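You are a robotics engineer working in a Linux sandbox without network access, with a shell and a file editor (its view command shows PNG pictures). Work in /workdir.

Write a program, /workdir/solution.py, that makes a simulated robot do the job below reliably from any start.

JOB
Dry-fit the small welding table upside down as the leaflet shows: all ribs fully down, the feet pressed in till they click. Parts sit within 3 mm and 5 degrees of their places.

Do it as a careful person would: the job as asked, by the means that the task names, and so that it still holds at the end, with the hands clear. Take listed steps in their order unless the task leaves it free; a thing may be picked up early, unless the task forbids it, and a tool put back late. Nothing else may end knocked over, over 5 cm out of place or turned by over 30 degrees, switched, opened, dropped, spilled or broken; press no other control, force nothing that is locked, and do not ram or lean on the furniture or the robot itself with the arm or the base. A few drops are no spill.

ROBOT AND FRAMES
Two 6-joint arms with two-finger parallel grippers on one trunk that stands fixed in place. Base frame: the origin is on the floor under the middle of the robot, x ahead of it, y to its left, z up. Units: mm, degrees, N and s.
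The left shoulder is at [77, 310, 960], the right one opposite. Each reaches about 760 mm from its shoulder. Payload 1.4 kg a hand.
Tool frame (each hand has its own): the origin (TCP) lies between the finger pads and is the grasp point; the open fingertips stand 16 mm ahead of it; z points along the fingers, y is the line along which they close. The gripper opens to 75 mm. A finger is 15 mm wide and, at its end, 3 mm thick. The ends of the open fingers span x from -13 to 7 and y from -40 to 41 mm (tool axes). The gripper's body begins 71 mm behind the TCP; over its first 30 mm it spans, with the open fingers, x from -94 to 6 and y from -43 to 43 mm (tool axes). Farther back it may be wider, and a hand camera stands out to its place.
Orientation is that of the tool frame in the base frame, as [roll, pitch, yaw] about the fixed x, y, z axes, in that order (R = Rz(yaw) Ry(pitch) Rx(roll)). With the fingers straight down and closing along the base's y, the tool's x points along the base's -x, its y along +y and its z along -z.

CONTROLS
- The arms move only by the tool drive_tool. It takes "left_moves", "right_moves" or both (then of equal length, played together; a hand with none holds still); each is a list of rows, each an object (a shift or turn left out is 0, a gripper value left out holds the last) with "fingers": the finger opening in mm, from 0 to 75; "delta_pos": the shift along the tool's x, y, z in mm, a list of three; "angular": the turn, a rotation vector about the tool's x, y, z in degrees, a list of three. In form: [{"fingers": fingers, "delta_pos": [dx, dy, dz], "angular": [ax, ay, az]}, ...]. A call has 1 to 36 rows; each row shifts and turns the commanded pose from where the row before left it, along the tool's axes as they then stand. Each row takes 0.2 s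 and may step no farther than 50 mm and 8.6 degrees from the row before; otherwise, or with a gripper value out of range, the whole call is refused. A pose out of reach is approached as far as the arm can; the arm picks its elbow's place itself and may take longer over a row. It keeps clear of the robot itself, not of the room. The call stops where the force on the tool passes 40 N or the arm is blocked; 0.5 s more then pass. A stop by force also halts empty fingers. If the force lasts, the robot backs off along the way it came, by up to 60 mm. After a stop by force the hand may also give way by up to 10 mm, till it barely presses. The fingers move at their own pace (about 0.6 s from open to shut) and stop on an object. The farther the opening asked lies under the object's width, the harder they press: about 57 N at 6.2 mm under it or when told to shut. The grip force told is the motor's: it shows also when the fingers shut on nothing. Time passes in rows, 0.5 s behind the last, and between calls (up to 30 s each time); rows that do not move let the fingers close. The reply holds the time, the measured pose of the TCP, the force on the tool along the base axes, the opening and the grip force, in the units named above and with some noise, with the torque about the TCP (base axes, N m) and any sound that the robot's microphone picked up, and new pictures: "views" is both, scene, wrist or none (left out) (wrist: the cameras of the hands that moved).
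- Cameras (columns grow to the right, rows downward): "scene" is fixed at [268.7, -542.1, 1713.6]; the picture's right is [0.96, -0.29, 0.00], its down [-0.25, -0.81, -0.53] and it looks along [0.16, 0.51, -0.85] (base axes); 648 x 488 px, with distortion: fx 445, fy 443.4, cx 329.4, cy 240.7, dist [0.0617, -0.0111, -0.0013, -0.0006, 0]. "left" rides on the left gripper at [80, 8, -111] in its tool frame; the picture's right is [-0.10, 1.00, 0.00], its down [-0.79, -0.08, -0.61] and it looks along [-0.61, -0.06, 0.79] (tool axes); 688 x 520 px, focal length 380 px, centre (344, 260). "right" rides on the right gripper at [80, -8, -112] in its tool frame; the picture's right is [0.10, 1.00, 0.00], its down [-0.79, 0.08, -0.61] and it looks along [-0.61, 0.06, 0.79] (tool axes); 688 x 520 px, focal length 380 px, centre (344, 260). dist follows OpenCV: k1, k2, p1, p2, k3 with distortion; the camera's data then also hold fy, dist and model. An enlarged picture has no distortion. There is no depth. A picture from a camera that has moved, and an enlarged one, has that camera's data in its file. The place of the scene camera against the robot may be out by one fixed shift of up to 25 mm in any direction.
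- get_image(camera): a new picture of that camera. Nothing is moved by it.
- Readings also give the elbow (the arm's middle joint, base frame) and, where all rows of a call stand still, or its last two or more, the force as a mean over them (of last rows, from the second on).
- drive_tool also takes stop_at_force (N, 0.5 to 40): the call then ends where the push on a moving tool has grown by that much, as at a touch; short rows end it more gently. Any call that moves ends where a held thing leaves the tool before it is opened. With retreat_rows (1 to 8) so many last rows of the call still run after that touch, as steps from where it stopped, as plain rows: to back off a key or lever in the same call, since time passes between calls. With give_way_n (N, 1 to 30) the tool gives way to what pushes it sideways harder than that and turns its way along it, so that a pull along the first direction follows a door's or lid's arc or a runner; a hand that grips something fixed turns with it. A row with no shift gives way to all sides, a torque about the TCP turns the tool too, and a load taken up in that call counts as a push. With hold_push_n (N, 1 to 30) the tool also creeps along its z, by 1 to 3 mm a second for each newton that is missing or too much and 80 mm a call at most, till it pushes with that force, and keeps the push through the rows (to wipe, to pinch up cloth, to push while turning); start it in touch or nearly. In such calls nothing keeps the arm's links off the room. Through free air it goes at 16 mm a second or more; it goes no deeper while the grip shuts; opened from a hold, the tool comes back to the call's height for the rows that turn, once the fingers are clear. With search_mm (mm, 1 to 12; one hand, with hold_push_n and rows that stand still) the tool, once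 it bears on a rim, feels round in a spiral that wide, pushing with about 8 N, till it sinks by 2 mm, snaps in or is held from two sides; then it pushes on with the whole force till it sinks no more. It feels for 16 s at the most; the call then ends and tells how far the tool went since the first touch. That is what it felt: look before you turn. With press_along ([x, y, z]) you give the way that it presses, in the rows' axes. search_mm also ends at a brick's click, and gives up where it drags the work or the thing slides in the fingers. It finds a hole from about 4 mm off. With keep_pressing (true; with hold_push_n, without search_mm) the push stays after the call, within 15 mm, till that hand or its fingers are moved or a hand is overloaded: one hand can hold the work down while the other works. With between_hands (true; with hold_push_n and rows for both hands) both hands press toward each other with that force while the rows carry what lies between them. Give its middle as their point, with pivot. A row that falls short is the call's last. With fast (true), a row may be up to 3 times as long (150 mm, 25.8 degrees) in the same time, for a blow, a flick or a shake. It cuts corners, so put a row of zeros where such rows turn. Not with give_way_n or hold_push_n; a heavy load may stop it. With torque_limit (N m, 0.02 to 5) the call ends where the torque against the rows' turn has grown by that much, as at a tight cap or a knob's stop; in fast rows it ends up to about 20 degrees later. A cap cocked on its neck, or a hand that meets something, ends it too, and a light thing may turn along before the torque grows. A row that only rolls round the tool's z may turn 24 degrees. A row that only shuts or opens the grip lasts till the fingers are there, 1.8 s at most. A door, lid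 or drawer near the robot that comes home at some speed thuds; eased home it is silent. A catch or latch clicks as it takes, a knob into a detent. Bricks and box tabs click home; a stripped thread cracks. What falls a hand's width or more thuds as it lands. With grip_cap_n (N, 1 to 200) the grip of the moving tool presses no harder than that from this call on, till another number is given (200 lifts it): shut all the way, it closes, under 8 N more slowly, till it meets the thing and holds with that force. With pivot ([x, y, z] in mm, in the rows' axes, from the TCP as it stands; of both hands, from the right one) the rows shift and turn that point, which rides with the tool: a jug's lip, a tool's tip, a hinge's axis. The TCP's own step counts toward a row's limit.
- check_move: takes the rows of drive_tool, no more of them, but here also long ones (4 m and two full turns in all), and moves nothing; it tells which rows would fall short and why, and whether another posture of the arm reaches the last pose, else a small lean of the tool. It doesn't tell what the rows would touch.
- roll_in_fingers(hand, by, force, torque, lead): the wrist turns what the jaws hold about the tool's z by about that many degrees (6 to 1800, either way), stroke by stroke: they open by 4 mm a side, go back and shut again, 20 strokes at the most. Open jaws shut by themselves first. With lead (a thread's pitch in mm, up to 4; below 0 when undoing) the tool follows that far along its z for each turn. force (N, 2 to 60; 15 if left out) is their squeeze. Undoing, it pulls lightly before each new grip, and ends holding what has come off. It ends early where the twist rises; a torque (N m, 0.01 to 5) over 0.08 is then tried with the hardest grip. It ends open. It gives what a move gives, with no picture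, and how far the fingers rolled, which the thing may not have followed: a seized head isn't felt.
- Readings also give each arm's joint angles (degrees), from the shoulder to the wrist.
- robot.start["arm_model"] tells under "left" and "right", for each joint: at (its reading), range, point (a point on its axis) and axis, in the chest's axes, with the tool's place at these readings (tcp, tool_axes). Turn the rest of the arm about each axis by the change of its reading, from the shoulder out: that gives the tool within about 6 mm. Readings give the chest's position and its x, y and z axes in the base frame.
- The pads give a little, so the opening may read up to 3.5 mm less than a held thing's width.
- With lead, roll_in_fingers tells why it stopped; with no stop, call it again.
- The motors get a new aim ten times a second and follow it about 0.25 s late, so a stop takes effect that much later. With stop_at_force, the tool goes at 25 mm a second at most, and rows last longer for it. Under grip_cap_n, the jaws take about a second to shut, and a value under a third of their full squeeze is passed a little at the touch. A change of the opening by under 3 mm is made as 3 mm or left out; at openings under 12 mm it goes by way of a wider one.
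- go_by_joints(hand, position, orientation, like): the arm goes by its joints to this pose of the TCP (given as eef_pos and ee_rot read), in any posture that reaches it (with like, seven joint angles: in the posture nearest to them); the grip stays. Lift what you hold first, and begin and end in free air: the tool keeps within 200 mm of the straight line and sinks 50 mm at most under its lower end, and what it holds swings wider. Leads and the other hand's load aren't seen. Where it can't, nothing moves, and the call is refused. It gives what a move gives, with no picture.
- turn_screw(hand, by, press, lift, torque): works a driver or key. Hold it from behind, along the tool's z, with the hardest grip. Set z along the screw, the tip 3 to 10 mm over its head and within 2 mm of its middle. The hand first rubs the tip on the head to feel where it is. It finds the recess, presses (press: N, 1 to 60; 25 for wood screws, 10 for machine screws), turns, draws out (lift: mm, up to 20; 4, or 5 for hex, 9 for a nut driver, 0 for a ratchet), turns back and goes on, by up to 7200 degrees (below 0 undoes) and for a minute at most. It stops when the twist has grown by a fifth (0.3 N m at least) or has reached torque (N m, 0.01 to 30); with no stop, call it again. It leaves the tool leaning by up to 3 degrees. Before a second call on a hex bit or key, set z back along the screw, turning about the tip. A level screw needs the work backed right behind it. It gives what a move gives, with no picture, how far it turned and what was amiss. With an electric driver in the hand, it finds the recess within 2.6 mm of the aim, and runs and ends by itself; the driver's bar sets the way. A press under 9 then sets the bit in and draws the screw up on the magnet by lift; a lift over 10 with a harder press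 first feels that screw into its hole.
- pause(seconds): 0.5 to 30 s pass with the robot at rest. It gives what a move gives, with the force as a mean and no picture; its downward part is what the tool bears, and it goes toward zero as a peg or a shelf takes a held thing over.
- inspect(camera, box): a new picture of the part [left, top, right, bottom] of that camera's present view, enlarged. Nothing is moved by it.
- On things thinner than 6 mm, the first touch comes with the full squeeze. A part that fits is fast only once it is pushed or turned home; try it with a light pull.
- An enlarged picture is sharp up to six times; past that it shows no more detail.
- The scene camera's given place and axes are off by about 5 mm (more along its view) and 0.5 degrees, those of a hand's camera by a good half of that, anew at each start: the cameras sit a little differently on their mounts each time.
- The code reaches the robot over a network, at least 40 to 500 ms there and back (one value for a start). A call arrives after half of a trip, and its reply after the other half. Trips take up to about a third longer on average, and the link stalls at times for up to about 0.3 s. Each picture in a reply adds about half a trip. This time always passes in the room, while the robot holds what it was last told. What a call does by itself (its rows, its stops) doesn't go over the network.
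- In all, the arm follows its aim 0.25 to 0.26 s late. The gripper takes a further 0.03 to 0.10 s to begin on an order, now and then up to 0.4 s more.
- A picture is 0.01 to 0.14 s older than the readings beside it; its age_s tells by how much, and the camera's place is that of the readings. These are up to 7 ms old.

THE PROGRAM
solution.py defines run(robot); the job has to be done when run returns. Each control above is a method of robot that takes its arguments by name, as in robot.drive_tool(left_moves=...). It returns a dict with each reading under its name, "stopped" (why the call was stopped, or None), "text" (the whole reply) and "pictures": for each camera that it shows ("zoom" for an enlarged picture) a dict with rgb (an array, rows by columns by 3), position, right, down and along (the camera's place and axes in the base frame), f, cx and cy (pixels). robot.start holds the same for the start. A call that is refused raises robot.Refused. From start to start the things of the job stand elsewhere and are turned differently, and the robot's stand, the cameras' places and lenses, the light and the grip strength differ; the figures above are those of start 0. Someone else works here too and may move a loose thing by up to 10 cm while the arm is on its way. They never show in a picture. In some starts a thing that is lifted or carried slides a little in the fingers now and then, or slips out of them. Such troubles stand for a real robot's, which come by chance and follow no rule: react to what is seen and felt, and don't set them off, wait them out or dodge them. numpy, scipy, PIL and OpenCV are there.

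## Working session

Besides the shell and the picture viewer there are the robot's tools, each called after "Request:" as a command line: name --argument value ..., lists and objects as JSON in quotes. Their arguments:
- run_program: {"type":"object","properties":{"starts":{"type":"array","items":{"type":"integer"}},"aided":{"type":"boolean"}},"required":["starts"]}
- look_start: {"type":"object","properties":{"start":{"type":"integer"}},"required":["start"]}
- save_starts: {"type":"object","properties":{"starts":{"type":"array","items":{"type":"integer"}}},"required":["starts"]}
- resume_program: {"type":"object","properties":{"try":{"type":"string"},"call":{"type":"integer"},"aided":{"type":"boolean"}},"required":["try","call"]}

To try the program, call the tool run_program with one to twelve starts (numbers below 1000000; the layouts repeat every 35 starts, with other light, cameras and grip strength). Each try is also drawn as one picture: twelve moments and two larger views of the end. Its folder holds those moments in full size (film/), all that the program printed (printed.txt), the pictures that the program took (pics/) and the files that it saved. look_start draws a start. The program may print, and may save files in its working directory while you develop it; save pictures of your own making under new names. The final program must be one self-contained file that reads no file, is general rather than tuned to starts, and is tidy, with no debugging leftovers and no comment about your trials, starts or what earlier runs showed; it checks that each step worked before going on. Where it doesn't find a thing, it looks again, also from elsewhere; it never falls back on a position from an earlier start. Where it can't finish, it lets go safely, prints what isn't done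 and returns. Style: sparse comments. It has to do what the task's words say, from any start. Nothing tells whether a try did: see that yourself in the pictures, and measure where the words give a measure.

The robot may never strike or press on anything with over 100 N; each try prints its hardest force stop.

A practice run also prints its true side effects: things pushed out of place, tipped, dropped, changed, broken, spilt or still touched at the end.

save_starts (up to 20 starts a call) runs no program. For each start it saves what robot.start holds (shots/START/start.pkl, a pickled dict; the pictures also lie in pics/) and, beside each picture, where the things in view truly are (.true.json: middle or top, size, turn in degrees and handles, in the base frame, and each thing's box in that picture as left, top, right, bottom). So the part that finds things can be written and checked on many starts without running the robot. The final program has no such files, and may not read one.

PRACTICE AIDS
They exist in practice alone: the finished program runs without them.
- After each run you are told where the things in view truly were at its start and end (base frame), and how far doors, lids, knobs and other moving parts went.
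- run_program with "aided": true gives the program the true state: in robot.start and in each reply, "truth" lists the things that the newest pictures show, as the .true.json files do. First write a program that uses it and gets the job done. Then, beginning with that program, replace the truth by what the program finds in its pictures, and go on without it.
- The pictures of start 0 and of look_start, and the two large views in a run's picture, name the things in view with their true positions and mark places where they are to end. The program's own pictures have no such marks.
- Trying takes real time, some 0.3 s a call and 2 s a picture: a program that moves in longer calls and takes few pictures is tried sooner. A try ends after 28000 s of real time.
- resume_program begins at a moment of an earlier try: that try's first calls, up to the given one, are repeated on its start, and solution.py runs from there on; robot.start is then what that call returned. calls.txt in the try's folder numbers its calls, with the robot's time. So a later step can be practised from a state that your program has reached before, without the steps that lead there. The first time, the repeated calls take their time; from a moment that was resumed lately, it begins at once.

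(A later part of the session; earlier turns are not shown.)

```bash
cd /workdir && cat src/arm.py src/model.py
```

```text
class Trouble(Exception):
    pass


class Jammed(Trouble):
    """A part does not go home, though all is where it should be."""


class Lost(Trouble):
    """A part has left the fingers, or is not where it was."""


class Arm(Model):
    STIFFNESS = np.array([75, 75, 75, 10, 10, 10.0])
    FRICTION = np.array([0.3, 0.8, 0.6, 0.5, 0.4, 0.4])
    SHAKE = FRICTION * (1, 1, -1, 1, 1, 1)

    def __init__(self, robot, hand):
        super().__init__(robot.start, hand)
        self.robot, self.hand, self.side = robot, hand, 1 if hand == 'left' else -1
        self.mount = inv(read_pose(robot.start, hand)) @ camera_pose(robot.start['pictures'][hand])
        self.tool, self.held, self.load, self.partner = Node(np.eye(4)), None, 0.0, None
        self.clicked = self.bumped = False
        self.q, self.slack, self.effort = self.solve(read_pose(robot.start, hand)), *np.zeros((2, 6))
        self.read(robot.start)
        self.sync()

    def read(self, reply, shaken=False):
        q = self.solve(read_pose(reply, self.hand))
        self.slack, self.q = np.clip(self.slack + (q - self.q) / 0.3, -1, 1) * (not shaken), q
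        self.gap = reply[self.hand + '_finger_gap']
        self.clicked |= 'snap' in reply['text'] or 'click' in reply['text']
        self.expect(self.tool, q, self.gravity(q) - self.effort, self.slack)

    def sync(self):
        """Sets the commanded pose to the measured one, after a call that did not run to its end."""
        q = np.clip(self.q + self.spring(self.carrying(self.q)), self.LOW + 1, self.HIGH - 1)
        for lift in (0, 4, 12):
            T = shifted(self.fk(q), (0, 0, lift))
            position, angles = T[:3, 3].round(1), Rot.from_matrix(T[:3, :3]).as_euler('xyz', degrees=True).round(1)
            try:
                reply = self.robot.go_by_joints(hand=self.hand, position=position.tolist(), orientation=angles.tolist())
            except self.robot.Refused:
                continue
            self.command = frame(position, Rot.from_euler('xyz', angles, degrees=True).as_rotvec(degrees=True))
            break
        else:
            self.command, reply = self.fk(self.q), self.robot.pause(seconds=0.5)
        self.effort = self.carrying(self.q)
        self.read(reply)

    def exerting(self, q, point, force, twist=0.0):
        """The joint torques (N m) that exert a force at a point of the tool frame, and a torque about the vertical."""
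        J = self.jacobian(q, apply(self.fk(q), point))
        force = np.asarray(force, float) @ self.ends(self.theta)[0][:3, :3]
        return (J[..., :3] * force[..., None, :]).sum(-1) / 1000 + J[..., 5] * twist

    def carrying(self, q):
        middle = apply(self.held.T, self.held.shape.hull.mean(0)) if self.held else np.zeros(3)
        return self.exerting(q, middle, (0, 0, self.load))

    def spring(self, effort):
        return np.degrees(effort / self.STIFFNESS)

    def joints_for(self, T, extra=0.0):
        q = self.aim(T)
        return self.aim(T, self.gravity(q) - self.carrying(q) - extra)

    def rows_to(self, q):
        """Rows from the commanded pose to these joints. The robot rounds each row; what is lost goes into the next."""
        D = inv(self.command) @ self.fk(q)
        count = 1 + int(max(np.linalg.norm(D[:3, 3]) / 42, np.linalg.norm(rotv(D)) / 7.5))
        for T in self.fk(np.linspace(self.solve(self.command), q, count + 1)[1:]):
            step = twist(inv(self.command) @ T)
            shift, turn = step[:3].round(1), step[3:].round(2)
            self.command = self.command @ frame(shift, turn)
            yield {'delta_pos': shift.tolist(), 'angular': turn.tolist()}

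    def play(self, qs, extra=0.0, fingers=None, nudge=0.0, shaken=False):
        """Takes the arm through joint readings, one a row. The soft joints get a lead for the load and the extra torques."""
        efforts = self.carrying(qs) + extra
        rows = [row for q in np.clip(qs + self.spring(efforts) + nudge, self.LOW + 0.5, self.HIGH - 0.5) for row in self.rows_to(q)]
        if fingers is not None:
            rows[0]['fingers'] = fingers
        self.effort = efforts[-1]
        return all(self.drive(rows[i:i + 36], shaken) for i in range(0, len(rows), 36))

    def drive(self, rows, shaken=False):
        """Tells whether the rows ran to their end. A stop sets both arms' commanded poses back."""
        try:
            reply = self.robot.drive_tool(**{self.hand + '_moves': rows})
        except self.robot.Refused:
            self.sync()
            raise Trouble('a move was refused')
        self.read(reply, shaken)
        self.bumped = bool(reply['stopped']) and 'left the tool' not in reply['stopped']
        dropped = [arm.let_go() for arm in (self, self.partner) if arm.held and reply[arm.hand + '_finger_gap'] < 0.8]
        short = reply['stopped'] or 'out of reach' in reply['text']
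        if short:
            self.sync()
        if reply['stopped']:
            self.partner.sync()
        if dropped:
            raise Lost(dropped[0])
        return not short

    def let_go(self):
        part, self.held, self.load = self.held, None, 0.0
        part.T, part.parent = part.world, None
        return part

    def glide(self, qs, extra=0.0, fingers=None, settle=False):
        """Plays a path with a lead for the joints' friction, or ends it in a fading shake that takes the friction out."""
        heading = np.diff(np.vstack([self.q, qs]), axis=0) * self.LEVER
        nudge = 0.8 * self.FRICTION * np.tanh(heading / (0.05 * np.linalg.norm(heading, axis=1, keepdims=True) + 0.1))
        if settle:
            shake = np.r_[np.linspace(1.7, 0.3, 14) * (-1) ** np.arange(14), 0]
            qs, nudge = np.vstack([qs, np.tile(qs[-1], (15, 1))]), np.vstack([nudge, shake[:, None] * self.SHAKE])
        return self.play(qs, extra, fingers, nudge, settle)

    def line(self, T, step=6.0, **options):
        """Moves the tool straight to its true pose T."""
        d = twist(inv(self.tool.T) @ T)
        count = 1 + int(max(np.linalg.norm(d[:3]), 3 * np.linalg.norm(d[3:])) / step)
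        return self.glide(self.joints_for(between(self.tool.T, T, np.linspace(0, 1, count + 1)[1:])), **options)

    def swing(self, T, fingers=None):
        """Moves by the joints, for use high over the bench."""
        return self.travel(np.linspace(self.q, self.joints_for(T), 30), np.full(30, 40.0), fingers)

    def bear(self, poses, point, forces, twist=0.0, shake=0.0):
        """Goes through tool poses while exerting forces at a point of the tool frame; shaking takes the joints' friction out."""
        extra = self.exerting(self.aim(poses), point, forces, twist)
        shake = shake * (-1) ** np.arange(len(poses)) * np.minimum(np.arange(len(poses))[::-1] / 3, 1)
        return self.play(self.joints_for(poses, extra), extra, None, shake[:, None] * self.SHAKE, shake.any())

    def travel(self, qs, clearance, fingers=None, settle=False):
        """Follows a planned way, slowly at its ends and where it is narrow."""
        along = np.r_[0, np.cumsum(np.linalg.norm(np.diff(qs, axis=0) * self.LEVER, axis=1))]
        limit = np.clip(clearance * 1.3, 8, 34 if self.held else 46)
        limit[[0, -1]] = 6
        pace = np.sqrt((limit ** 2 + 16 * np.abs(along[:, None] - along)).min(1))
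        rows = np.r_[0, np.cumsum(np.diff(along) * 2 / (pace[1:] + pace[:-1]))]
        at = np.linspace(0, rows[-1], 2 + int(rows[-1]))[1:]
        return self.glide(np.array([np.interp(at, rows, q) for q in qs.T]).T, fingers=fingers, settle=settle)

    def hold_still(self, T, point=(0, 0, 0), within=0.9):
        """Brings a point of the tool frame to rest where the pose T has it."""
        for attempt in range(3):
            self.line(T, settle=True)
            off = np.linalg.norm((apply(self.tool.T, point) - apply(T, point)) * (1, 1, 0.3))
            note('  still', apply(self.tool.T, point) - apply(T, point), (self.q - self.joints_for(T)) * 10)
            if off < within:
                break
            if off > 2.5 and attempt == 1:
                note('RESYNC')
                self.sync()

    def press(self, T, point):
        """Presses straight down with a point of the tool frame, harder and harder, till just past a click."""
        force = np.zeros(3)
        for push in range(6, 31, 4):
            last, force[2] = self.clicked, -push
            going = self.bear(np.array([T] * 3), point, force)
            note('press', push, apply(self.tool.T, point) - apply(T, point), self.clicked)
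            if last or not going:
                break
            force[:2] += 0.25 * (apply(T, point) - apply(self.tool.T, point))[:2]
        if going:
            self.bear(np.array([T] * 5), point, np.outer(np.linspace(0.8, 0, 5), force))
        return self.clicked

    def grip(self, opening):
        for _ in range(4):
            if self.drive([{'fingers': opening}, {}]) and self.gap > opening - 4:
                break

    def picture(self):
        return self.robot.get_image(camera=self.hand)['pictures'][self.hand]

    def view(self, shot=None):
        """A new picture, tied to the hand, or the view of a shot (picture, readings, opening) with a pose of its own."""
        if shot:
            view = View(shot[0], self.expect(Node(np.eye(4)), *shot[1]), self.mount, shot[2])
        else:
            view = View(self.picture(), self.expect(self.tool, *self.tool.reading), self.mount, self.gap)
        view.arm = self
        return view

    def balls(self):
        held = self.held and (self.held.shape, self.held.T)
        return arm_balls(self, self.q, self.tool.T, self.gap, held)


def circling(count, force):
    """Level forces that go round in eight rows, swelling and fading."""
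    angle = np.arange(count) * np.pi / 4
    return np.c_[np.cos(angle), np.sin(angle), 0 * angle] * force * np.abs(np.sin(np.linspace(0, np.pi, count)))[:, None] ** 0.5


class Seat:
    """Leads a held part into its place on a base."""

    def __init__(self, arm, base, place):
        self.arm, self.base, self.way = arm, base, KINDS[arm.held.kind]
        self.end = frame(-self.way.height * UP)
        self.place = place @ self.end
        toward = np.sign(apply(inv(base.T @ place), arm.base))
        self.short, self.tilt = toward * self.way.short, np.cross(UP, toward * self.way.tilt)
        self.above = self.way.depth + 4 + self.way.tilt[0] / 4

    def pose(self, height, short=0.0, lean=0.0, wiggle=0.0):
        """The part with its lower end that high, short of its place and leaning by shares of the usual, and turned."""
        return self.base.T @ self.place @ frame(height * UP - short * self.short, lean * self.tilt + wiggle * UP) @ inv(self.end)

    def tool(self, *pose):
        return self.pose(*pose) @ inv(self.arm.held.T)

    def offset(self):
        """Where the part's lower end is against its place, and how it is turned."""
        return twist(inv(self.base.T @ self.place) @ self.arm.held.world @ self.end)

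    def astray(self):
        return np.linalg.norm(self.offset()[:2]) > 7

    @property
    def tip(self):
        return (self.arm.held.T @ self.end)[:3, 3]

    def push(self, poses, forces, shake=1.0):
        return self.arm.bear(np.array([self.tool(*pose) for pose in poses]), self.tip, forces @ self.pose(0)[:3, :3].T, 0, shake)

    def poise(self, within):
        self.arm.hold_still(self.tool(self.above, 1, 1), self.tip, within)
        note('poised', self.offset())

    def land(self):
        self.arm.hold_still(self.tool(6), self.tip, 2)
        self.push([(z,) for z in (4, 2, 0, -1, -2, -2, -2, -2)], -np.outer([0, 0, 0, 0, 0.5, 1, 1.5, 1.5], UP), 0.8)
        note('set down', self.offset())

    def enter(self):
        """A tilted part is set on the rim short of its place, pushed till its low edge meets the far side, and righted."""
        depth, short, shove, load = self.way.depth, self.short, self.way.shove, self.way.load
        if not short.any():
            self.push([(depth + z,) for z in (2, 1, 0, -1, -2, -3, -4, -6, -8, -10, -10)], np.zeros(3), 0.7)
            note('landed', self.offset())
            return
        self.push([(depth + z, 1, 1) for z in (3, 2, 1, 0, -1, -1, -1, -1, -1)], -np.outer([0] * 5 + [0.2, 0.5, 0.8, 1], load * UP), 0.7)
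        note('landed', self.offset())
        shove, beyond = shove * np.sign(short), -self.way.beyond
        rising, fading = np.minimum(np.arange(1, 15) / 9, 1), np.maximum(np.linspace(1, -0.5, 13), 0)
        poses = [(depth - 1, beyond * share, 1, self.way.rib * np.sin(k * np.pi / 3)) for k, share in enumerate(rising)]
        self.push(poses, np.outer(rising, shove) - load * UP)
        note('pushed', self.offset())
        top, righted = min(self.offset()[2], depth - 2), np.minimum(np.arange(13) / 6, 1)
        poses = [(max(top - 3 * k, 0), beyond * share, 1 - k) for k, share in zip(righted, fading)]
        self.push(poses, np.outer(fading, shove) - 2.5 * UP)
        note('upright', self.offset())

    def lower(self, enough):
        """Lets the part down, and works it round where it sticks."""
        height, stuck = self.offset()[2], 0
        while height > enough and stuck < 3 and not self.astray():
            if stuck:
                self.push([(max(height - 5, 0), 0, 0, np.sin(k * 1.2)) for k in range(17)], circling(17, 1.5 + stuck) - 3 * UP)
            else:
                self.push([(max(height - 3 * k, -1),) for k in range(1, 6)], -3 * UP)
            before, height = height, self.offset()[2]
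            stuck = stuck + 1 if before - height < 2 else 0
            note('lowered', self.offset())

    def back_out(self):
        height = self.offset()[2]
        self.push([(z,) for z in np.linspace(height, self.above, 4 + max(int((self.way.depth - height) / 4), 0))], np.zeros(3))


def finger_outline(gap):
    s, front = Shape([[(0, 0, 0), (0, 0, 0)]]), np.array([1.0, 0, 0])
    for side in (-1, 1):
        P = [np.array([8.0, side * (gap / 2 + y), z]) for y, z in ((0, 10.6), (1.6, 9.6), (6.3, -16.4), (21, -51.4))]
        for a, b in zip(P, P[1:]):
            s.edge(a, b, front, front, step=2.5)
    return s


def camera_pose(picture):
    return frame(picture['position'], rotv(np.c_[picture['right'], picture['down'], picture['along']]))


def true_mount(mount, shots):
    """The camera's place on the gripper, from the fingers' outline in some (picture, opening) pairs."""
    fingers = Node(np.eye(4), spread(3.5, 3, 3.5, 0.3, 0.3, 0.3))
    for picture, gap in shots:
        view, part = View(picture, Node(np.eye(4)), mount, gap), Part('fingers', np.eye(4), None, fingers, finger_outline(gap))
        view.clear[:] = True
        before = fingers.T, fingers.post
        good = fit([view], [part], [fingers], [])[0].match()[0] > 0.7
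        fingers.expect(*((fingers.T, fingers.post) if good else before))
    return inv(fingers.T) @ mount


class Model(Chain):
    """Where the tool truly is at given joint readings.

    Parameters: joint offsets (6), base pose (6), tool pose (6), sag per N m (4), half the backlash (3).
    """
    MEAN = np.array([0, 0.2, -0.15, 0.6, 0, 0, 0, 0, -2.6, 0, -0.8, 0, -0.7, 0, -0.5, 0, 0, 0, 0.03, 0.11, 0.54, 1.4, 0.13, 0.1, 0.05])
    SIGMA = np.array([1.2, 0.3, 0.3, 2, 2, 2.5, 20, 16, 1.5, 0.25, 0.3, 2, 0.6, 0.6, 0.8, 0.2, 0.2, 0.2, 0.03, 0.06, 0.25, 0.3, 0.04, 0.04, 0.04])
    DRIFT = np.array([0.08, 0.08, 0.08, 0.12, 0.12, 0.12] + [0] * 6 + [0.3] * 3 + [0] * 10)
    PLAY = spread(0.25, 0.25, 0.25, 0.06, 0.06, 0.06)
    USUAL = np.array([0, 8, 5.5, 0.3, 0, 0])

    def __init__(self, start, hand):
        super().__init__(start, hand)
        self.theta, self.P, self.learnt_at = self.MEAN.copy(), np.diag(self.SIGMA ** 2), None

    def gravity(self, q):
        """The joint torques (N m) of the arm's own weight."""
        J = self.joints(q)
        weights = ((12, J[..., :2, :].mean(-2), 2), (10, J[..., 1:3, :].mean(-2), 3), (6, J[..., 2, :], 3),
                   (10, apply(self.fk(q), (-44, 0, -110)), 6))
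        return sum(-w / 1000 * self.jacobian(q, p)[..., 2] * (np.arange(6) < n) for w, p, n in weights)

    def bend(self, theta, torque, slack):
        return theta[:6] + np.r_[0, theta[18:22], 0] * torque - np.r_[theta[22], 0, 0, 0, theta[23:]] * slack

    def ends(self, theta):
        return frame(self.base + theta[6:9], theta[9:12]) @ frame(-self.base), frame(theta[12:15], theta[15:18])

    def rebase(self, T):
        B = T @ self.ends(self.theta)[0]
        self.theta = np.r_[self.theta[:6], apply(B, self.base) - self.base, rotv(B), self.theta[12:]]

    def pose(self, q, torque=None, slack=0.0, theta=None):
        theta = self.theta if theta is None else theta
        B, E = self.ends(theta)
        return B @ self.fk(q + self.bend(theta, self.gravity(q) if torque is None else torque, slack)) @ E

    def aim(self, T, torque=USUAL, slack=0.0):
        """The joint readings at which the tool is truly at T."""
        B, E = self.ends(self.theta)
        return self.solve(inv(B) @ T @ inv(E)) - self.bend(self.theta, torque, slack)

    def loosened(self, q):
        moved = 0.0 if self.learnt_at is None else min(0.15 + np.linalg.norm(q - self.learnt_at) / 40, 1.0)
        return self.P + np.diag(self.DRIFT ** 2) * moved

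    def expect(self, node, q, torque, slack):
        T = self.pose(q, torque, slack)
        H = np.array([twist(inv(T) @ self.pose(q, torque, slack, self.theta + d / 100)) for d in np.eye(len(self.theta))]).T * 100
        node.expect(T, H @ self.loosened(q) @ H.T + self.PLAY)
        node.reading, node.H = (q, torque, slack), H
        return node

    def learn(self, node):
        """Carries what a fit found for a node made by expect over to the parameters."""
        q = node.reading[0]
        P = self.loosened(q)
        K = P @ node.H.T @ np.linalg.inv(node.cov)
        self.theta = self.theta + K @ twist(inv(node.T0) @ node.T)
        self.P, self.learnt_at = P - K @ (node.cov - node.post) @ K.T, q
```

```bash
cd /workdir && cat src/fit.py src/shapes.py
```

```text
def twist(T):
    return np.r_[T[:3, 3], rotv(T)]


def spread(*sigmas):
    return np.diag(np.square(np.array(sigmas, float)))


def pivoting(T, cov):
    """The covariance of a pose that varies along the axes and about the origin of a frame T fixed in it."""
    A = np.eye(6)
    A[:3, 3:] = np.radians(np.cross(np.eye(3), T[:3, 3]))
    A = A @ block_diag(T[:3, :3], T[:3, :3])
    return A @ cov @ A.T


class Node:
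    """A pose on its parent, with the value and covariance (own axes, mm and degrees) expected of it."""

    def __init__(self, T, cov=None, parent=None):
        self.parent = parent
        self.expect(T, cov)

    def expect(self, T, cov):
        self.T, self.T0, self.cov, self.post = T.copy(), T.copy(), cov, cov

    def chain(self):
        return (self.parent.chain() if self.parent else []) + [self]

    @property
    def world(self):
        return self.parent.world @ self.T if self.parent else self.T


class Part(Node):
    def __init__(self, kind, T, cov=None, parent=None, shape=None):
        super().__init__(T, cov, parent)
        self.kind, self.shape, self.latched = kind, shape or SHAPES[kind], False
        self.searches = self.hops = self.presses = 0

    @property
    def middle(self):
        return apply(self.world, self.shape.hull.mean(0))


def gripper_hulls(gap):
    """Convex pieces of the fingers and the gripper's body, in the tool frame."""
    levels = [(16.5, -4, 3), (-6, -16, 7.5), (-58, -70, 24), (-72, -94, 26)]
    hulls = [[(x, y, z) for x in (-94, 14) for y in (-52, 52) for z in (-62, -90)]]
    for side in (-1, 1):
        for pair in zip(levels, levels[1:]):
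            hulls.append([(x, side * (gap / 2 + y), z) for z, back, thick in pair for x in (back, 7) for y in (0, thick)])
    return np.array(hulls, float)


class View:
    """A hand camera's picture; tool is the node of that hand's true pose."""

    def __init__(self, picture, tool, mount, gap):
        self.rgb, self.tool, self.mount = picture['rgb'], tool, mount
        self.f, self.centre = picture['f'], np.array([picture['cx'], picture['cy']]) - 0.5
        self.log = cv2.GaussianBlur(np.log(self.rgb.astype(np.float32) + 12), (0, 0), 0.7)
        self.size = np.array(self.rgb.shape[1::-1])
        mask = np.zeros(self.rgb.shape[:2], np.uint8)
        for hull in gripper_hulls(gap):
            cv2.fillConvexPoly(mask, cv2.convexHull(self.pixels(apply(inv(mount), hull)).astype(np.int32)), 1)
        grow = 2 * int(self.f / 65) + 1
        self.clear = cv2.dilate(mask, np.ones((grow, grow), np.uint8)) == 0

    @property
    def camera(self):
        return self.tool.world @ self.mount

    def pixels(self, P):
        return self.centre + self.f * P[..., :2] / np.maximum(P[..., 2:], 5)

    def project(self, P):
        return self.pixels(apply(inv(self.camera), P))

    def cover(self, centres, radii):
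        """Blanks out some balls."""
        P, mask = apply(inv(self.camera), centres), np.zeros(self.clear.shape, np.uint8)
        for uv, p, r in zip(self.pixels(P), P, radii):
            if p[2] > r + 10:
                cv2.circle(mask, np.clip(uv, -5000, 5000).astype(int), int((r + 2) * self.f * np.linalg.norm(p) / p[2] ** 2) + 2, 1, -1)
        self.clear &= mask == 0

    def shows(self, uv, border=3):
        inside = np.all((uv > border) & (uv < self.size - 1 - border), -1)
        ij = np.clip(uv, 0, self.size - 1).astype(int)
        return inside & self.clear[ij[..., 1], ij[..., 0]]


def hidden(P, eye, parts, shrink=0.25):
    """Which of the points P are behind a part when seen from the eye."""
    out = np.zeros(len(P), bool)
    for part in parts:
        U = inv(part.world)
        o, d = apply(U, eye), (P - eye) @ U[:3, :3].T
        d = 1 / np.where(np.abs(d) < 1e-6, 1e-6, d)
        boxes = part.shape.boxes + [[shrink], [-shrink]]
        todo = np.flatnonzero(~out)
        for B in (part.shape.hull[None], boxes):
            a, b = (B[:, 0] - o) * d[todo, None], (B[:, 1] - o) * d[todo, None]
            near, far = np.minimum(a, b).max(-1), np.maximum(a, b).min(-1)
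            todo = todo[((near < far) & (near < 1) & (far > 0)).any(1)]
        out[todo] = True
    return out


class Edges:
    """The edge pieces of some parts that a view should show, and the picture's edges beside each."""

    def __init__(self, view, parts, screens):
        self.view, self.parts = view, parts
        eye, rows = view.camera[:3, 3], [np.zeros((0, 10))]
        for k, part in enumerate(parts):
            S, W = part.shape.pieces, part.world
            ray = apply(inv(W), eye) - S[:, :3]
            a, b = (S[:, 6:9] * ray).sum(1) > 0, (S[:, 9:12] * ray).sum(1) > 0
            S = S[np.where(S[:, 12] > 0, a | b, a & b)]
            rows.append(np.c_[np.full(len(S), k), S[:, :3], apply(W, S[:, :3]), S[:, 3:6] @ W[:3, :3].T])
        R = np.vstack(rows)
        a, b = view.project(R[:, 4:7] - R[:, 7:] / 2), view.project(R[:, 4:7] + R[:, 7:] / 2)
        ahead = apply(inv(view.camera), R[:, 4:7])[:, 2] > 25
        keep = np.flatnonzero(ahead & view.shows(a) & view.shows(b) & (np.linalg.norm(b - a, axis=1) > 1.5))
        keep = keep[~hidden(R[keep, 4:7], eye, screens)]
        uv, along = view.project(R[keep, 4:7]), (b - a)[keep]
        length = np.linalg.norm(along, axis=1)
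        normal = along[:, ::-1] * [-1, 1] / length[:, None]
        i, j = cKDTree(uv).query_pairs(10, output_type='ndarray').T
        apart = np.abs(((uv[j] - uv[i]) * normal[i]).sum(1))
        beside = np.abs(((uv[j] - uv[i]) * along[i]).sum(1)) < 0.6 * length[i] ** 2
        merged = beside & (apart > 0.5) & (apart < 2.2) & (np.abs((normal[i] * normal[j]).sum(1)) > 0.9)
        alone = np.ones(len(keep), bool)
        alone[i[merged]] = alone[j[merged]] = False
        self.owner, self.local = R[keep[alone], 0].astype(int), R[keep[alone], 1:4]
        self.uv, self.along, self.normal = uv[alone], along[alone], normal[alone]
        self.weight = np.clip(length[alone] / 8, 0.25, 1)

    def search(self, reach, keep=6):
        self.peak, self.strength = np.zeros((2, len(self.uv), keep))
        if not len(self.uv):
            return
        t = np.arange(-reach - 2, reach + 3)
        at = self.uv[:, None] + self.normal[:, None] * t[:, None]
        profile = 0
        for s in np.linspace(-0.36, 0.36, 5):
            grid = (at + s * self.along[:, None]).astype(np.float32)
            profile = profile + cv2.remap(self.view.log, grid, None, cv2.INTER_LINEAR, borderMode=cv2.BORDER_REPLICATE) / 5
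        d = (profile[:, 2:] - profile[:, :-2]) / 2
        grey = d.mean(-1)
        g = np.sqrt(grey ** 2 + 2 * ((d - grey[..., None]) ** 2).mean(-1))
        a, b, c = g[:, :-2], g[:, 1:-1], g[:, 2:]
        top = np.where((b > a) & (b >= c) & self.view.shows(at[:, 2:-2], 1), b, 0)
        place = t[2:-2] + 0.5 * (a - c) / np.minimum(a - 2 * b + c, -1e-6)
        best = np.argsort(-top, 1)[:, :keep]
        top = np.take_along_axis(top, best, 1)
        self.peak = np.take_along_axis(place, best, 1)
        self.strength = top ** 2 / (top ** 2 + 0.018 ** 2) * (0.6 + 0.4 * top / (top[:, :1] + 1e-6))

    def linear(self, nodes):
        """How far each piece now lies from where it was sought, and how that changes with the nodes."""
        view, U = self.view, inv(self.view.camera)
        P, J = np.zeros((len(self.uv), 3)), np.zeros((len(self.uv), 6 * len(nodes)))
        for k, part in enumerate(self.parts):
            P[self.owner == k] = apply(U @ part.world, self.local[self.owner == k])
        n = self.normal
        grad = view.f / P[:, 2:] * np.c_[n, -(n * P[:, :2]).sum(1) / P[:, 2]]
        for i, node in enumerate(nodes):
            sign = np.array([float(node in p.chain()) for p in self.parts])[self.owner] - (node is view.tool)
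            M = U @ node.world
            J[:, 6 * i:6 * i + 6] = sign[:, None] * np.c_[grad @ M[:3, :3], np.radians(np.cross(P - M[:3, 3], grad)) @ M[:3, :3]]
        return ((view.pixels(P) - self.uv) * n).sum(1), J

    def support(self):
        """The strength of the picture's edge under each piece."""
        return ((np.abs(self.peak - self.linear([])[0][:, None]) < 1.2) * self.strength).max(1)

    def match(self, parts=None, least=0.2):
        """The share of the pieces that lie on an edge of the picture, and their number."""
        good = self.support() > least
        use = np.isin(self.owner, [k for k, p in enumerate(self.parts) if parts is None or p in parts])
        w = self.weight[use]
        return float(w @ good[use] / max(w.sum(), 1e-6)), float(w.sum())


def best_offset(t0, J, peak, strength, weight, reach, rng):
    """Anneals over the whitened offset z for the most edge under the pieces at t0 + J z."""
    if len(t0) > 350:
        pick = rng.choice(len(t0), 350, replace=False)
        t0, J, peak, strength, weight = t0[pick], J[pick], peak[pick], strength[pick], weight[pick]
    _, s, Vt = np.linalg.svd(np.vstack([J / np.sqrt(len(J)), 1e-4 * np.eye(J.shape[1])]), full_matrices=False)
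    A = (J @ Vt.T).astype(np.float32)
    grid = np.arange(-reach - 3, reach + 3.1, 0.5)
    base = np.arange(len(t0)) * len(grid)
    Z = rng.normal(size=(2500, len(s))) * np.minimum(1, 3 * s) * 1.2
    blur = max(s[0] / 3, 1.2)
    while True:
        table = (strength[..., None] * np.exp(-0.5 * ((grid - peak[..., None]) / blur) ** 2)).max(1)
        table = ((table - 0.5 * table.mean(1, keepdims=True)) * weight[:, None]).astype(np.float32).ravel()
        for _ in range(2):
            index = np.clip((t0 - grid[0] + Z.astype(np.float32) @ A.T) * 2 + 0.5, 0, len(grid) - 1).astype(np.int32)
            score = table[base + index].sum(1) - 0.5 * (Z ** 2).sum(1)
            elite = []
            for i in np.argsort(-score)[:300]:
                if not elite or np.linalg.norm((Z[elite] - Z[i]) * s, axis=1).min() > 0.6 * blur:
                    elite.append(i)
                    if len(elite) == 24:
                        break
            top = Z[elite]
            step = np.minimum(0.55 * blur / s, 0.6)
            Z = np.vstack([top, np.repeat(top, 36, 0) + rng.normal(size=(36 * len(top), len(s))) * step])
        if blur < 1.0:
            return top[0] @ Vt
        blur /= 1.6


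def fit(views, parts, nodes, screens=None):
    """Moves the nodes till the parts' edges lie on those of the views. Returns the views' Edges."""
    screens = parts if screens is None else screens
    cov = block_diag(*[n.cov for n in nodes])
    prior, rng = np.linalg.inv(cov), np.random.default_rng(0)

    def step(delta):
        for n, d in zip(nodes, delta.reshape(-1, 6)):
            n.T = n.T @ frame(d[:3], d[3:])

    def gather(sets):
        t, J = (np.concatenate(x) for x in zip(*[e.linear(nodes) for e in sets]))
        return (t, J, *(np.concatenate([getattr(e, k) for e in sets]) for k in ('peak', 'strength', 'weight')))

    root = np.linalg.cholesky(block_diag(*[n.post for n in nodes]))
    for scale in (1.0, 0.3):
        sets = [Edges(v, parts, screens) for v in views]
        sigma = np.concatenate([np.linalg.norm(e.linear(nodes)[1] @ root, axis=1) for e in sets]) * scale
        if len(sigma) < 4 or np.percentile(sigma, 90) < 0.8:
            break
        reach = int(np.clip(3 * np.percentile(sigma, 90), 6, 90))
        for e in sets:
            e.search(reach, 6 + reach // 10)
        t, J, peak, strength, weight = gather(sets)
        step(scale * root @ best_offset(t, scale * J @ root, peak, strength, weight, reach, rng))
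    for widths in ((2.0, 1.4, 1.0), (1.0, 0.8, 0.7, 0.7)):
        sets = [Edges(v, parts, screens) for v in views]
        for e in sets:
            e.search(6, 4)
        for width in widths:
            t, J, peak, strength, weight = gather(sets)
            off = peak - t[:, None]
            like = strength * np.exp(-0.5 * (off / width) ** 2)
            pick = like.argmax(1)[:, None]
            off, like = np.take_along_axis(off, pick, 1)[:, 0], np.take_along_axis(like, pick, 1)[:, 0]
            w = weight * like / (like + 0.15) / 0.8 ** 2
            H = J.T @ (J * w[:, None]) + prior
            step(np.linalg.solve(H, J.T @ (w * off) - prior @ np.concatenate([twist(inv(n.T0) @ n.T) for n in nodes])))
    post = np.linalg.inv(H)
    for i, n in enumerate(nodes):
        n.post = post[6 * i:6 * i + 6, 6 * i:6 * i + 6]
    return sets


BENCH = 740.0
LONG_Y = (-85.0, -49.25, 49.25, 85.0)
CROSS_X = (-135.0, -99.25, -33.0, 33.0, 99.25, 135.0)


class Shape:
    """Short pieces of a part's sharp edges, with their two faces' normals, and boxes that fill it."""

    def __init__(self, boxes):
        self.boxes = np.array(boxes, float).reshape(-1, 2, 3)
        self.hull = np.array([self.boxes[:, 0].min(0), self.boxes[:, 1].max(0)])
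        self.pieces = np.zeros((0, 13))

    def edge(self, a, b, n1, n2, convex=True, step=5.0):
        n = max(1, round(np.linalg.norm(b - a) / step))
        rows = [np.r_[a + (b - a) * (i + 0.5) / n, (b - a) / n, n1, n2, convex] for i in range(n)]
        self.pieces = np.vstack([self.pieces, rows])

    def prism(self, outline, low, high, axes=np.eye(3), caps=(1, -1), sides=True):
        u, v, w = np.asarray(axes, float)
        P = [x * u + y * v for x, y in outline]
        N = [np.cross(b - a, w) / np.linalg.norm(b - a) for a, b in zip(P, P[1:] + P[:1])]
        for i, (a, b) in enumerate(zip(P, P[1:] + P[:1])):
            for cap in caps:
                h = w * (high if cap > 0 else low)
                self.edge(a + h, b + h, N[i], cap * w)
            if sides and N[i] @ N[i - 1] < 0.8:
                self.edge(a + w * low, a + w * high, N[i - 1], N[i], np.cross(N[i - 1], N[i]) @ w > 0)
        return self


def rect(w, h, x=0.0, y=0.0):
    return [(x + a * w / 2, y + b * h / 2) for a, b in ((-1, -1), (1, -1), (1, 1), (-1, 1))]


def plate_shape():
    s = Shape([[(-150, -100, -6), (150, 100, 0)]]).prism(rect(300, 200), -6, 0, caps=(1,), sides=False)
    for x in (-66, 66):
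        for y in LONG_Y:
            s.prism(rect(30.3, 5.3, x, y)[::-1], -6, 0, caps=(1,), sides=False)
    for x in (-66, 0, 66):
        for y in (-25, 25):
            ring = [(x + 8.0 * np.cos(a), y - 8.0 * np.sin(a)) for a in np.radians(range(0, 360, 30))]
            s.prism(ring, -6, 0, caps=(1,), sides=False)
    return s


def rib_shape(half, notches, up):
    """Origin in the middle of the top edge; the notches open upward (with tabs below) or downward."""
    z, d = (0, -1) if up else (-44, 1)
    cut = [(x + a, z + d * b) for x in notches for a, b in ((-4.3, 0), (-2.8, 3), (-2.8, 22.4), (2.8, 22.4), (2.8, 3), (4.3, 0))]
    tabs = [(x + a, -44 - b) for x in (-66, 66) for a, b in ((-15, 0), (-15, 3.5), (-13.5, 5.4), (13.5, 5.4), (15, 3.5), (15, 0))]
    lower, upper = (tabs, cut) if up else (cut, [])
    outline = [(-half, -44), *lower, (half, -44), (half, 0), *upper[::-1], (-half, 0)]
    ends = [-half, *[x + a for x in notches for a in (-4, 4)], half]
    boxes = [[(a, -2.5, -44), (b, 2.5, 0)] for a, b in zip(ends[::2], ends[1::2])]
    boxes.append([(-half, -2.5, -44 if up else -21.5), (half, 2.5, -22.5 if up else 0)])
    if up:
        boxes += [[(x - 14, -2.5, -49), (x + 14, 2.5, -40)] for x in (-66, 66)]
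    return Shape(boxes).prism(outline, -2.5, 2.5, [(1, 0, 0), (0, 0, 1), (0, -1, 0)])


def leg_shape():
    s = Shape([[(-15, -15, -120), (15, 15, 0)]]).prism(rect(30, 30), -120, 0)
    return s.prism(rect(26, 26)[::-1], -120, 0, caps=(1,), sides=False)


def foot_shape():
    s = Shape([[(-14.8, -14.8, -11.7), (14.8, 14.8, 0)], [(-12.5, -12.5, -24), (12.5, 12.5, -9)]])
    return s.prism(rect(29.6, 29.6), -11.7, -0.2).prism(rect(25, 25), -24, -12, caps=(-1,))


def rack_shape(bar, half):
    return Shape([[(-bar - 11, -half, 0), (bar + 11, half, 8)]] + [[(x - 10, -half, 0), (x + 10, half, 26)] for x in (-bar, bar)])


SHAPES = {'plate': plate_shape(), 'long': rib_shape(145, CROSS_X, True), 'cross': rib_shape(95, LONG_Y, False),
          'leg': leg_shape(), 'foot': foot_shape(), 'long rack': rack_shape(79, 72), 'cross rack': rack_shape(69, 108),
          'leaflet': Shape([[(0, -210, -150), (297, 210, 0)]]).prism(rect(297, 420, 148.5), -3, 0, caps=(1,), sides=False),
          'stand': Shape([[(-200, -440, 600), (170, 440, 868)], [(-55, -55, 600), (55, 55, 1800)],
                          [(20, 250, 600), (135, 370, 1010)], [(20, -370, 600), (135, -250, 1010)]])}
```

```bash
cd /workdir && cat t61.py; cat dbg.py dev.py ld.py mont.py; cat src/tail.py; cat build.sh
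```

```text
# dataset of held-foot sightings (cropped), with tool poses fitted to the plate
from dbg import *
import sys,re
out=[]
n=int(sys.argv[1])
for s in eval(sys.argv[2]):
    E={e['pic']:e for e in pickle.load(open(rdir(n,s)+'/events.pkl','rb'))}
    seen=set(); hop=None; L=[l.split() for l in open(rdir(n,s)+'/log.txt')]
    for i,w in enumerate(L):
        if w[2:3]==['HOP']: hop=int(w[0]); job=None
        if w[2:4]==['held','foot'] and w[-2].startswith('#') and w[-2] not in seen:
            seen.add(w[-2]); ks=[int(x[1:]) for x in w[-2:]]
            if any(x[2]=='pressed' and x[0]==w[0] for x in L[max(i-3,0):i]): continue
            job=job or ck(n,s,hop)
            for k in ks:
                a=job.arms[E[k]['hand']=='right']; a.theta=E[k]['theta']; a.q=E[k]['q']
            vs=views_of(job,n,s,ks); arm=vs[0].arm; sc=job.scene
            part=Part('foot',E[ks[0]]['held'][1],None,vs[0].tool)
            vs[1].cover(*arm_balls(arm,arm.q,vs[0].tool.T,E[ks[0]]['gap']))
            scr=[sc.plate]+sc.fitted; ok=[]
            for v in vs:
                v.tool.expect(v.tool.T,v.tool.cov+spread(1,1,1,.2,.2,.2))
                ok.append(agreement(fit([v],scr,[v.tool],scr+[part])))
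            rec=dict(run=n,s=s,hop=hop,call=int(w[0]),ks=ks,T=part.T,ok=ok,gap=E[ks[0]]['gap'],legs=[p.world for p in sc.fitted if p.kind=='leg'],views=[])
            for v,k in zip(vs,ks):
                c=v.project(part.middle[None])[0]; h=130 if v is vs[0] else 80
                x0,y0=(int(np.clip(c[j]-h,0,v.size[j]-2*h)) for j in (0,1))
                rec['views'].append(dict(rgb=v.rgb[y0:y0+2*h,x0:x0+2*h].copy(),f=v.f,cx=v.centre[0]+.5-x0,cy=v.centre[1]+.5-y0,tool=v.tool.T,mount=v.mount,gap=E[k]['gap']))
            out.append(rec)
    print(s,len(out),flush=True)
pickle.dump(out,open(sys.argv[3],'wb'))
from dev import *
import json
_t=open('/workdir/src/tail.py').read(); exec(_t[_t.index('def restore'):_t.index('_run = run')])
def rdir(n,s): return f'/workdir/runs/{n:03d}_start{s}'
def ck(n,s,call):
    c=max(int(os.path.basename(f)[:-4]) for f in glob.glob(rdir(n,s)+'/ck/*.pkl') if int(os.path.basename(f)[:-4])<=call)
    return restore(rdir(n,s)+f'/ck/{c}.pkl')[0]
def shot(n,s,k):
    fs=sorted((f for f in glob.glob(rdir(n,s)+'/pics/*.png') if not os.path.basename(f).startswith('000')),key=lambda f:int(os.path.basename(f).split('_')[0]))
    f=fs[k-1]; j=json.load(open(f[:-3]+'json')); j['rgb']=cv2.imread(f)[...,::-1].copy(); j['hand']=f[:-4].split('_')[-1]; return j
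def view_of(job,n,s,k):
    p=shot(n,s,k); arm=job.arms[p['hand']=='right']; st=start(s%35); m0=inv(read_pose(st,arm.hand))@campose(st['pictures'][arm.hand])
    q=arm.solve(campose(p)@inv(m0)); return arm.view((p,(q,arm.gravity(q),np.zeros(6)),10))
import pickle
def views_of(job,n,s,ks):
    E={e['pic']:e for e in pickle.load(open(rdir(n,s)+'/events.pkl','rb'))}; out=[]
    fs=sorted((f for f in glob.glob(rdir(n,s)+'/pics/*.png') if not os.path.basename(f).startswith('000')),key=lambda f:int(os.path.basename(f).split('_')[0]))
    first=min(E)
    for k in ks:
        e=E[k]; f=fs[k-first]; j=json.load(open(f[:-3]+'json')); j['rgb']=cv2.imread(f)[...,::-1].copy()
        arm=job.arms[e['hand']=='right']; v=arm.view((j,(e['q'],arm.gravity(e['q'])-e['effort'],e['slack']),e['gap'])); v.number=k; out.append(v)
    return out
def drops(n,s):
    for l in open(rdir(n,s)+'/log.txt'):
        w=l.split()
        if w[2:3]==['DROP']: yield int(w[0]),w[3],range(int(w[4]),int(w[5])+1)
import os
os.environ['OMP_NUM_THREADS']='1'; os.environ['OPENBLAS_NUM_THREADS']='1'
from ld import *
from truth import *
import time
for _f in [x for x in ('kin','shapes','fit','model','find','space','scene','plan','arm','job') if os.path.exists(f'/workdir/src/{x}.py')]: exec(compile(open(f'/workdir/src/{_f}.py').read(),_f,'exec'))
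def campose(p):
    C=np.eye(4); C[:3,:3]=rotm(rotv(np.c_[p['right'],p['down'],p['along']])); C[:3,3]=p['position']; return C
def draw(v,sets=None,k=1.0,gain=1.5,mask=True):
    im=cv2.convertScaleAbs(np.ascontiguousarray(v.rgb[...,::-1]),alpha=gain)
    if mask: 
        cs,_=cv2.findContours((~v.clear).astype(np.uint8),cv2.RETR_LIST,cv2.CHAIN_APPROX_SIMPLE); cv2.drawContours(im,cs,-1,(255,128,0),1)
    if k!=1: im=cv2.resize(im,None,fx=k,fy=k,interpolation=cv2.INTER_CUBIC)
    for e in sets or []:
        if e.view is not v or not len(e.uv): continue
        t=e.linear([])[0]; good=((np.abs(e.peak-t[:,None])<1.2)&(e.strength>.2)).any(1)
        for uv,a,n,tt,g in zip(e.uv,e.along,e.normal,t,good):
            p=(uv+n*tt+.5)*k-.5
            cv2.line(im,tuple(np.round((p-a*k*.25)*16).astype(int)),tuple(np.round((p+a*k*.25)*16).astype(int)),(0,255,0) if g else (0,0,255),1,cv2.LINE_AA,4)
    return im
def mkview(e,cov=None,tool=None):
    T=read_pose(e['r'],e['h']); 
    return View(e['pic'],tool or Node(T,spread(6,6,6,2.5,2.5,2.5) if cov is None else cov),inv(T)@campose(e['pic']),e['r'][e['h']+'_finger_gap'])
def resid(sets,kind,key,minpx=1.0,within=3.5):
    D={}
    for e in sets:
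        if not len(e.uv): continue
        e.search(9,4); t=e.linear([])[0]; off=e.peak-t[:,None]; like=e.strength*np.exp(-.5*(off/within)**2); k=like.argmax(1); off=off[np.arange(len(k)),k]
        for i in range(len(k)):
            p=e.parts[e.owner[i]]
            if p.kind!=kind or like[i,k[i]]<.3: continue
            S=p.shape.pieces; row=S[np.abs(S[:,:3]-e.local[i]).sum(1).argmin()]
            for n in (row[6:9],row[9:12]):
                kk=key(row[:3],n)
                if kk is None: continue
                a=e.view.project(apply(p.world,[row[:3],row[:3]+n*.1])); g=(a[1]-a[0])@e.normal[i]*10
                if abs(g)>minpx: D.setdefault(kk,[]).append(off[i]/g)
    for k in sorted(D):
        if len(D[k])>2: print(k,'%.2f sd %.2f n %d'%(np.median(D[k]),np.std(D[k]),len(D[k])),end=' | ')
    print()
def survey(s): return [e for e in load(12 if s<12 else 13 if s<25 else 14,s) if 'pic' in e]
def note(*a): NOTES.append(a)
NOTES=[]
import pickle,glob,cv2,numpy as np,sys
sys.path.insert(0,'src')
from mont import mont
np.set_printoptions(precision=2,suppress=True,linewidth=200)
def load(n):
    d=glob.glob(f'runs/{n:03d}_*')[0]
    return pickle.load(open(d+'/log.pkl','rb'))
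def pics(L): return {e['tag']:e for e in L if 'pic' in e}
def bgr(p): return np.ascontiguousarray(p['rgb'][...,::-1])
def load(n,s=None):
    d=glob.glob(f'/workdir/runs/{n:03d}_*' if s is None else f'/workdir/runs/{n:03d}_start{s}')[0]
    return pickle.load(open(d+'/log.pkl','rb'))
import sys,cv2,numpy as np
d=sys.argv[1]; ims=[cv2.imread('runs/%s/ov/%03d.jpg'%(d,int(n))) for n in sys.argv[2:]]
for im,n in zip(ims,sys.argv[2:]): cv2.putText(im,n,(5,25),0,.8,(0,255,255),2)
while len(ims)%2: ims.append(0*ims[0])
cv2.imwrite('/tmp/m.png',np.vstack([np.hstack(ims[i:i+2]) for i in range(0,len(ims),2)]))


import re, pickle, os, sys, time, traceback, types, json
np.set_printoptions(precision=2, suppress=True, linewidth=250)
cv2.setNumThreads(1)
CONF = json.load(open('/workdir/conf.json'))
_S = dict(calls=0, pic=0, time=0.0, log=None, events=[])


def _draw(v):
    im = cv2.convertScaleAbs(np.ascontiguousarray(v.rgb[..., ::-1]), alpha=1.4)
    cv2.drawContours(im, cv2.findContours((~v.clear).astype(np.uint8), cv2.RETR_LIST, cv2.CHAIN_APPROX_SIMPLE)[0], -1, (255, 128, 0), 1)
    for e in v.drawn:
        for uv, a, g in zip(*e):
            cv2.line(im, tuple(np.round((uv - a * .2) * 16).astype(int)), tuple(np.round((uv + a * .2) * 16).astype(int)), (0, 255, 0) if g else (0, 0, 255), 1, cv2.LINE_AA, 4)
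    return im


_view = View.__init__


def _init(v, *a):
    _view(v, *a); v.drawn, v.number = [], _S['pic']


View.__init__ = _init


def note(*a):
    if _S['log'] is None:
        _S['log'] = open('log.txt', 'w'); os.makedirs('ov', exist_ok=True)
    out = []
    for x in a:
        if isinstance(x, list) and x and isinstance(x[0], Edges):
            for e in x:
                if len(e.uv):
                    t = e.linear([])[0]
                    e.view.drawn.append((e.uv + e.normal * t[:, None], e.along, ((np.abs(e.peak - t[:, None]) < 1.2) & (e.strength > .2)).any(1)))
                cv2.imwrite('ov/%03d.jpg' % e.view.number, _draw(e.view)); out.append('#%d' % e.view.number)
        elif isinstance(x, (float, np.floating)): out.append('%.2f' % x)
        elif isinstance(x, np.ndarray): out.append('[' + ' '.join('%.1f' % y for y in x.ravel()) + ']')
        elif isinstance(x, tuple): out.append(' '.join('%.2f' % y for y in x))
        else: out.append(str(x))
    _S['log'].write('%d %.0f ' % (_S['calls'], _S['time']) + ' '.join(out) + '\n'); _S['log'].flush()


class _Robot:
    def __init__(s, robot): s.r, s.start, s.Refused = robot, robot.start, robot.Refused

    def __getattr__(s, name):
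        def call(**k):
            _S['calls'] += 1
            try: r = getattr(s.r, name)(**k)
            except s.Refused as e:
                note('REFUSED', name, str(e)[:200]); raise
            _S['time'] = r.get('time', _S['time']); _S['pic'] += len(r.get('pictures') or ())
            extra = [l for l in r['text'].split('\n') if not re.match(r'(left|right)_(eef|ee_|ft_|wrist|finger|joint|elbow|mean)|chest|time|(left|right) joints allow|stops so far|$', l)]
            if r.get('stopped') or (name not in ('get_image', 'inspect') and extra): note('REPLY', name, r.get('stopped'), '|'.join(extra)[:500])
            return r
        return call


class _P(pickle.Pickler):
    def persistent_id(s, o):
        if isinstance(o, _Robot): return 'robot'
        if isinstance(o, np.ndarray) and o.shape == (520, 688, 3): return 'x'
        if isinstance(o, type) and globals().get(o.__name__) is o and o.__module__ == __name__: return 'c' + o.__name__
        if isinstance(o, Shape):
            for k, v in SHAPES.items():
                if v is o: return 's' + k


def checkpoint(job):
    os.makedirs('ck', exist_ok=True)
    with open('ck/%d.pkl' % _S['calls'], 'wb') as f: _P(f).dump((job, _S['calls'], _S['pic']))


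def restore(path, robot=None):
    class U(pickle.Unpickler):
        def persistent_load(s, k): return robot if k == 'robot' else None if k == 'x' else globals()[k[1:]] if k[0] == 'c' else SHAPES[k[1:]]
    return U(open(path, 'rb')).load()


_run = run
_picture = Arm.picture


def _logged(a):
    p = _picture(a)
    _S['events'].append(dict(pic=_S['pic'], hand=a.hand, q=a.q, effort=a.effort, slack=a.slack, gap=a.gap, theta=a.theta, held=a.held and (a.held.kind, a.held.T)))
    pickle.dump(_S['events'], open('events.pkl', 'wb'))
    return p


Arm.picture = _logged


def run(robot):
    robot = _Robot(robot); t0 = time.process_time()
    try:
        if CONF.get('resume'):
            job, _S['calls'], _S['pic'] = min((restore('/workdir/runs/' + p + '.pkl', robot) for p in CONF['resume']), key=lambda r: sum(np.abs(a.fk(a.q)[:3, 3] - robot.start[a.hand + '_eef_pos']).sum() for a in r[0].arms))
            exec(CONF.get('exec', ''), globals(), locals())
            if CONF.get('exp'): exec(open(CONF['exp']).read(), globals()); experiment(robot, job)
            else: job.assemble()
        elif CONF.get('exp'):
            exec(open(CONF['exp']).read(), globals()); experiment(robot)
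        else:
            _run(robot)
    except Exception:
        note('CRASH', traceback.format_exc()); print(traceback.format_exc()[-60:])
    note('END cpu', time.process_time() - t0)
#!/bin/bash
# ./build.sh dev | final
cd /workdir/src; F="kin.py shapes.py fit.py model.py find.py space.py scene.py plan.py arm.py job.py"
if [ "$1" = final ]; then cat $F | grep -vE '^\s*(note|checkpoint)\(' > ../solution.py
else (echo "import os; os.environ['OPENBLAS_NUM_THREADS']='1'"; cat $F tail.py) > ../solution.py; fi
cd ..; python -m py_compile solution.py && wc -l solution.py
```

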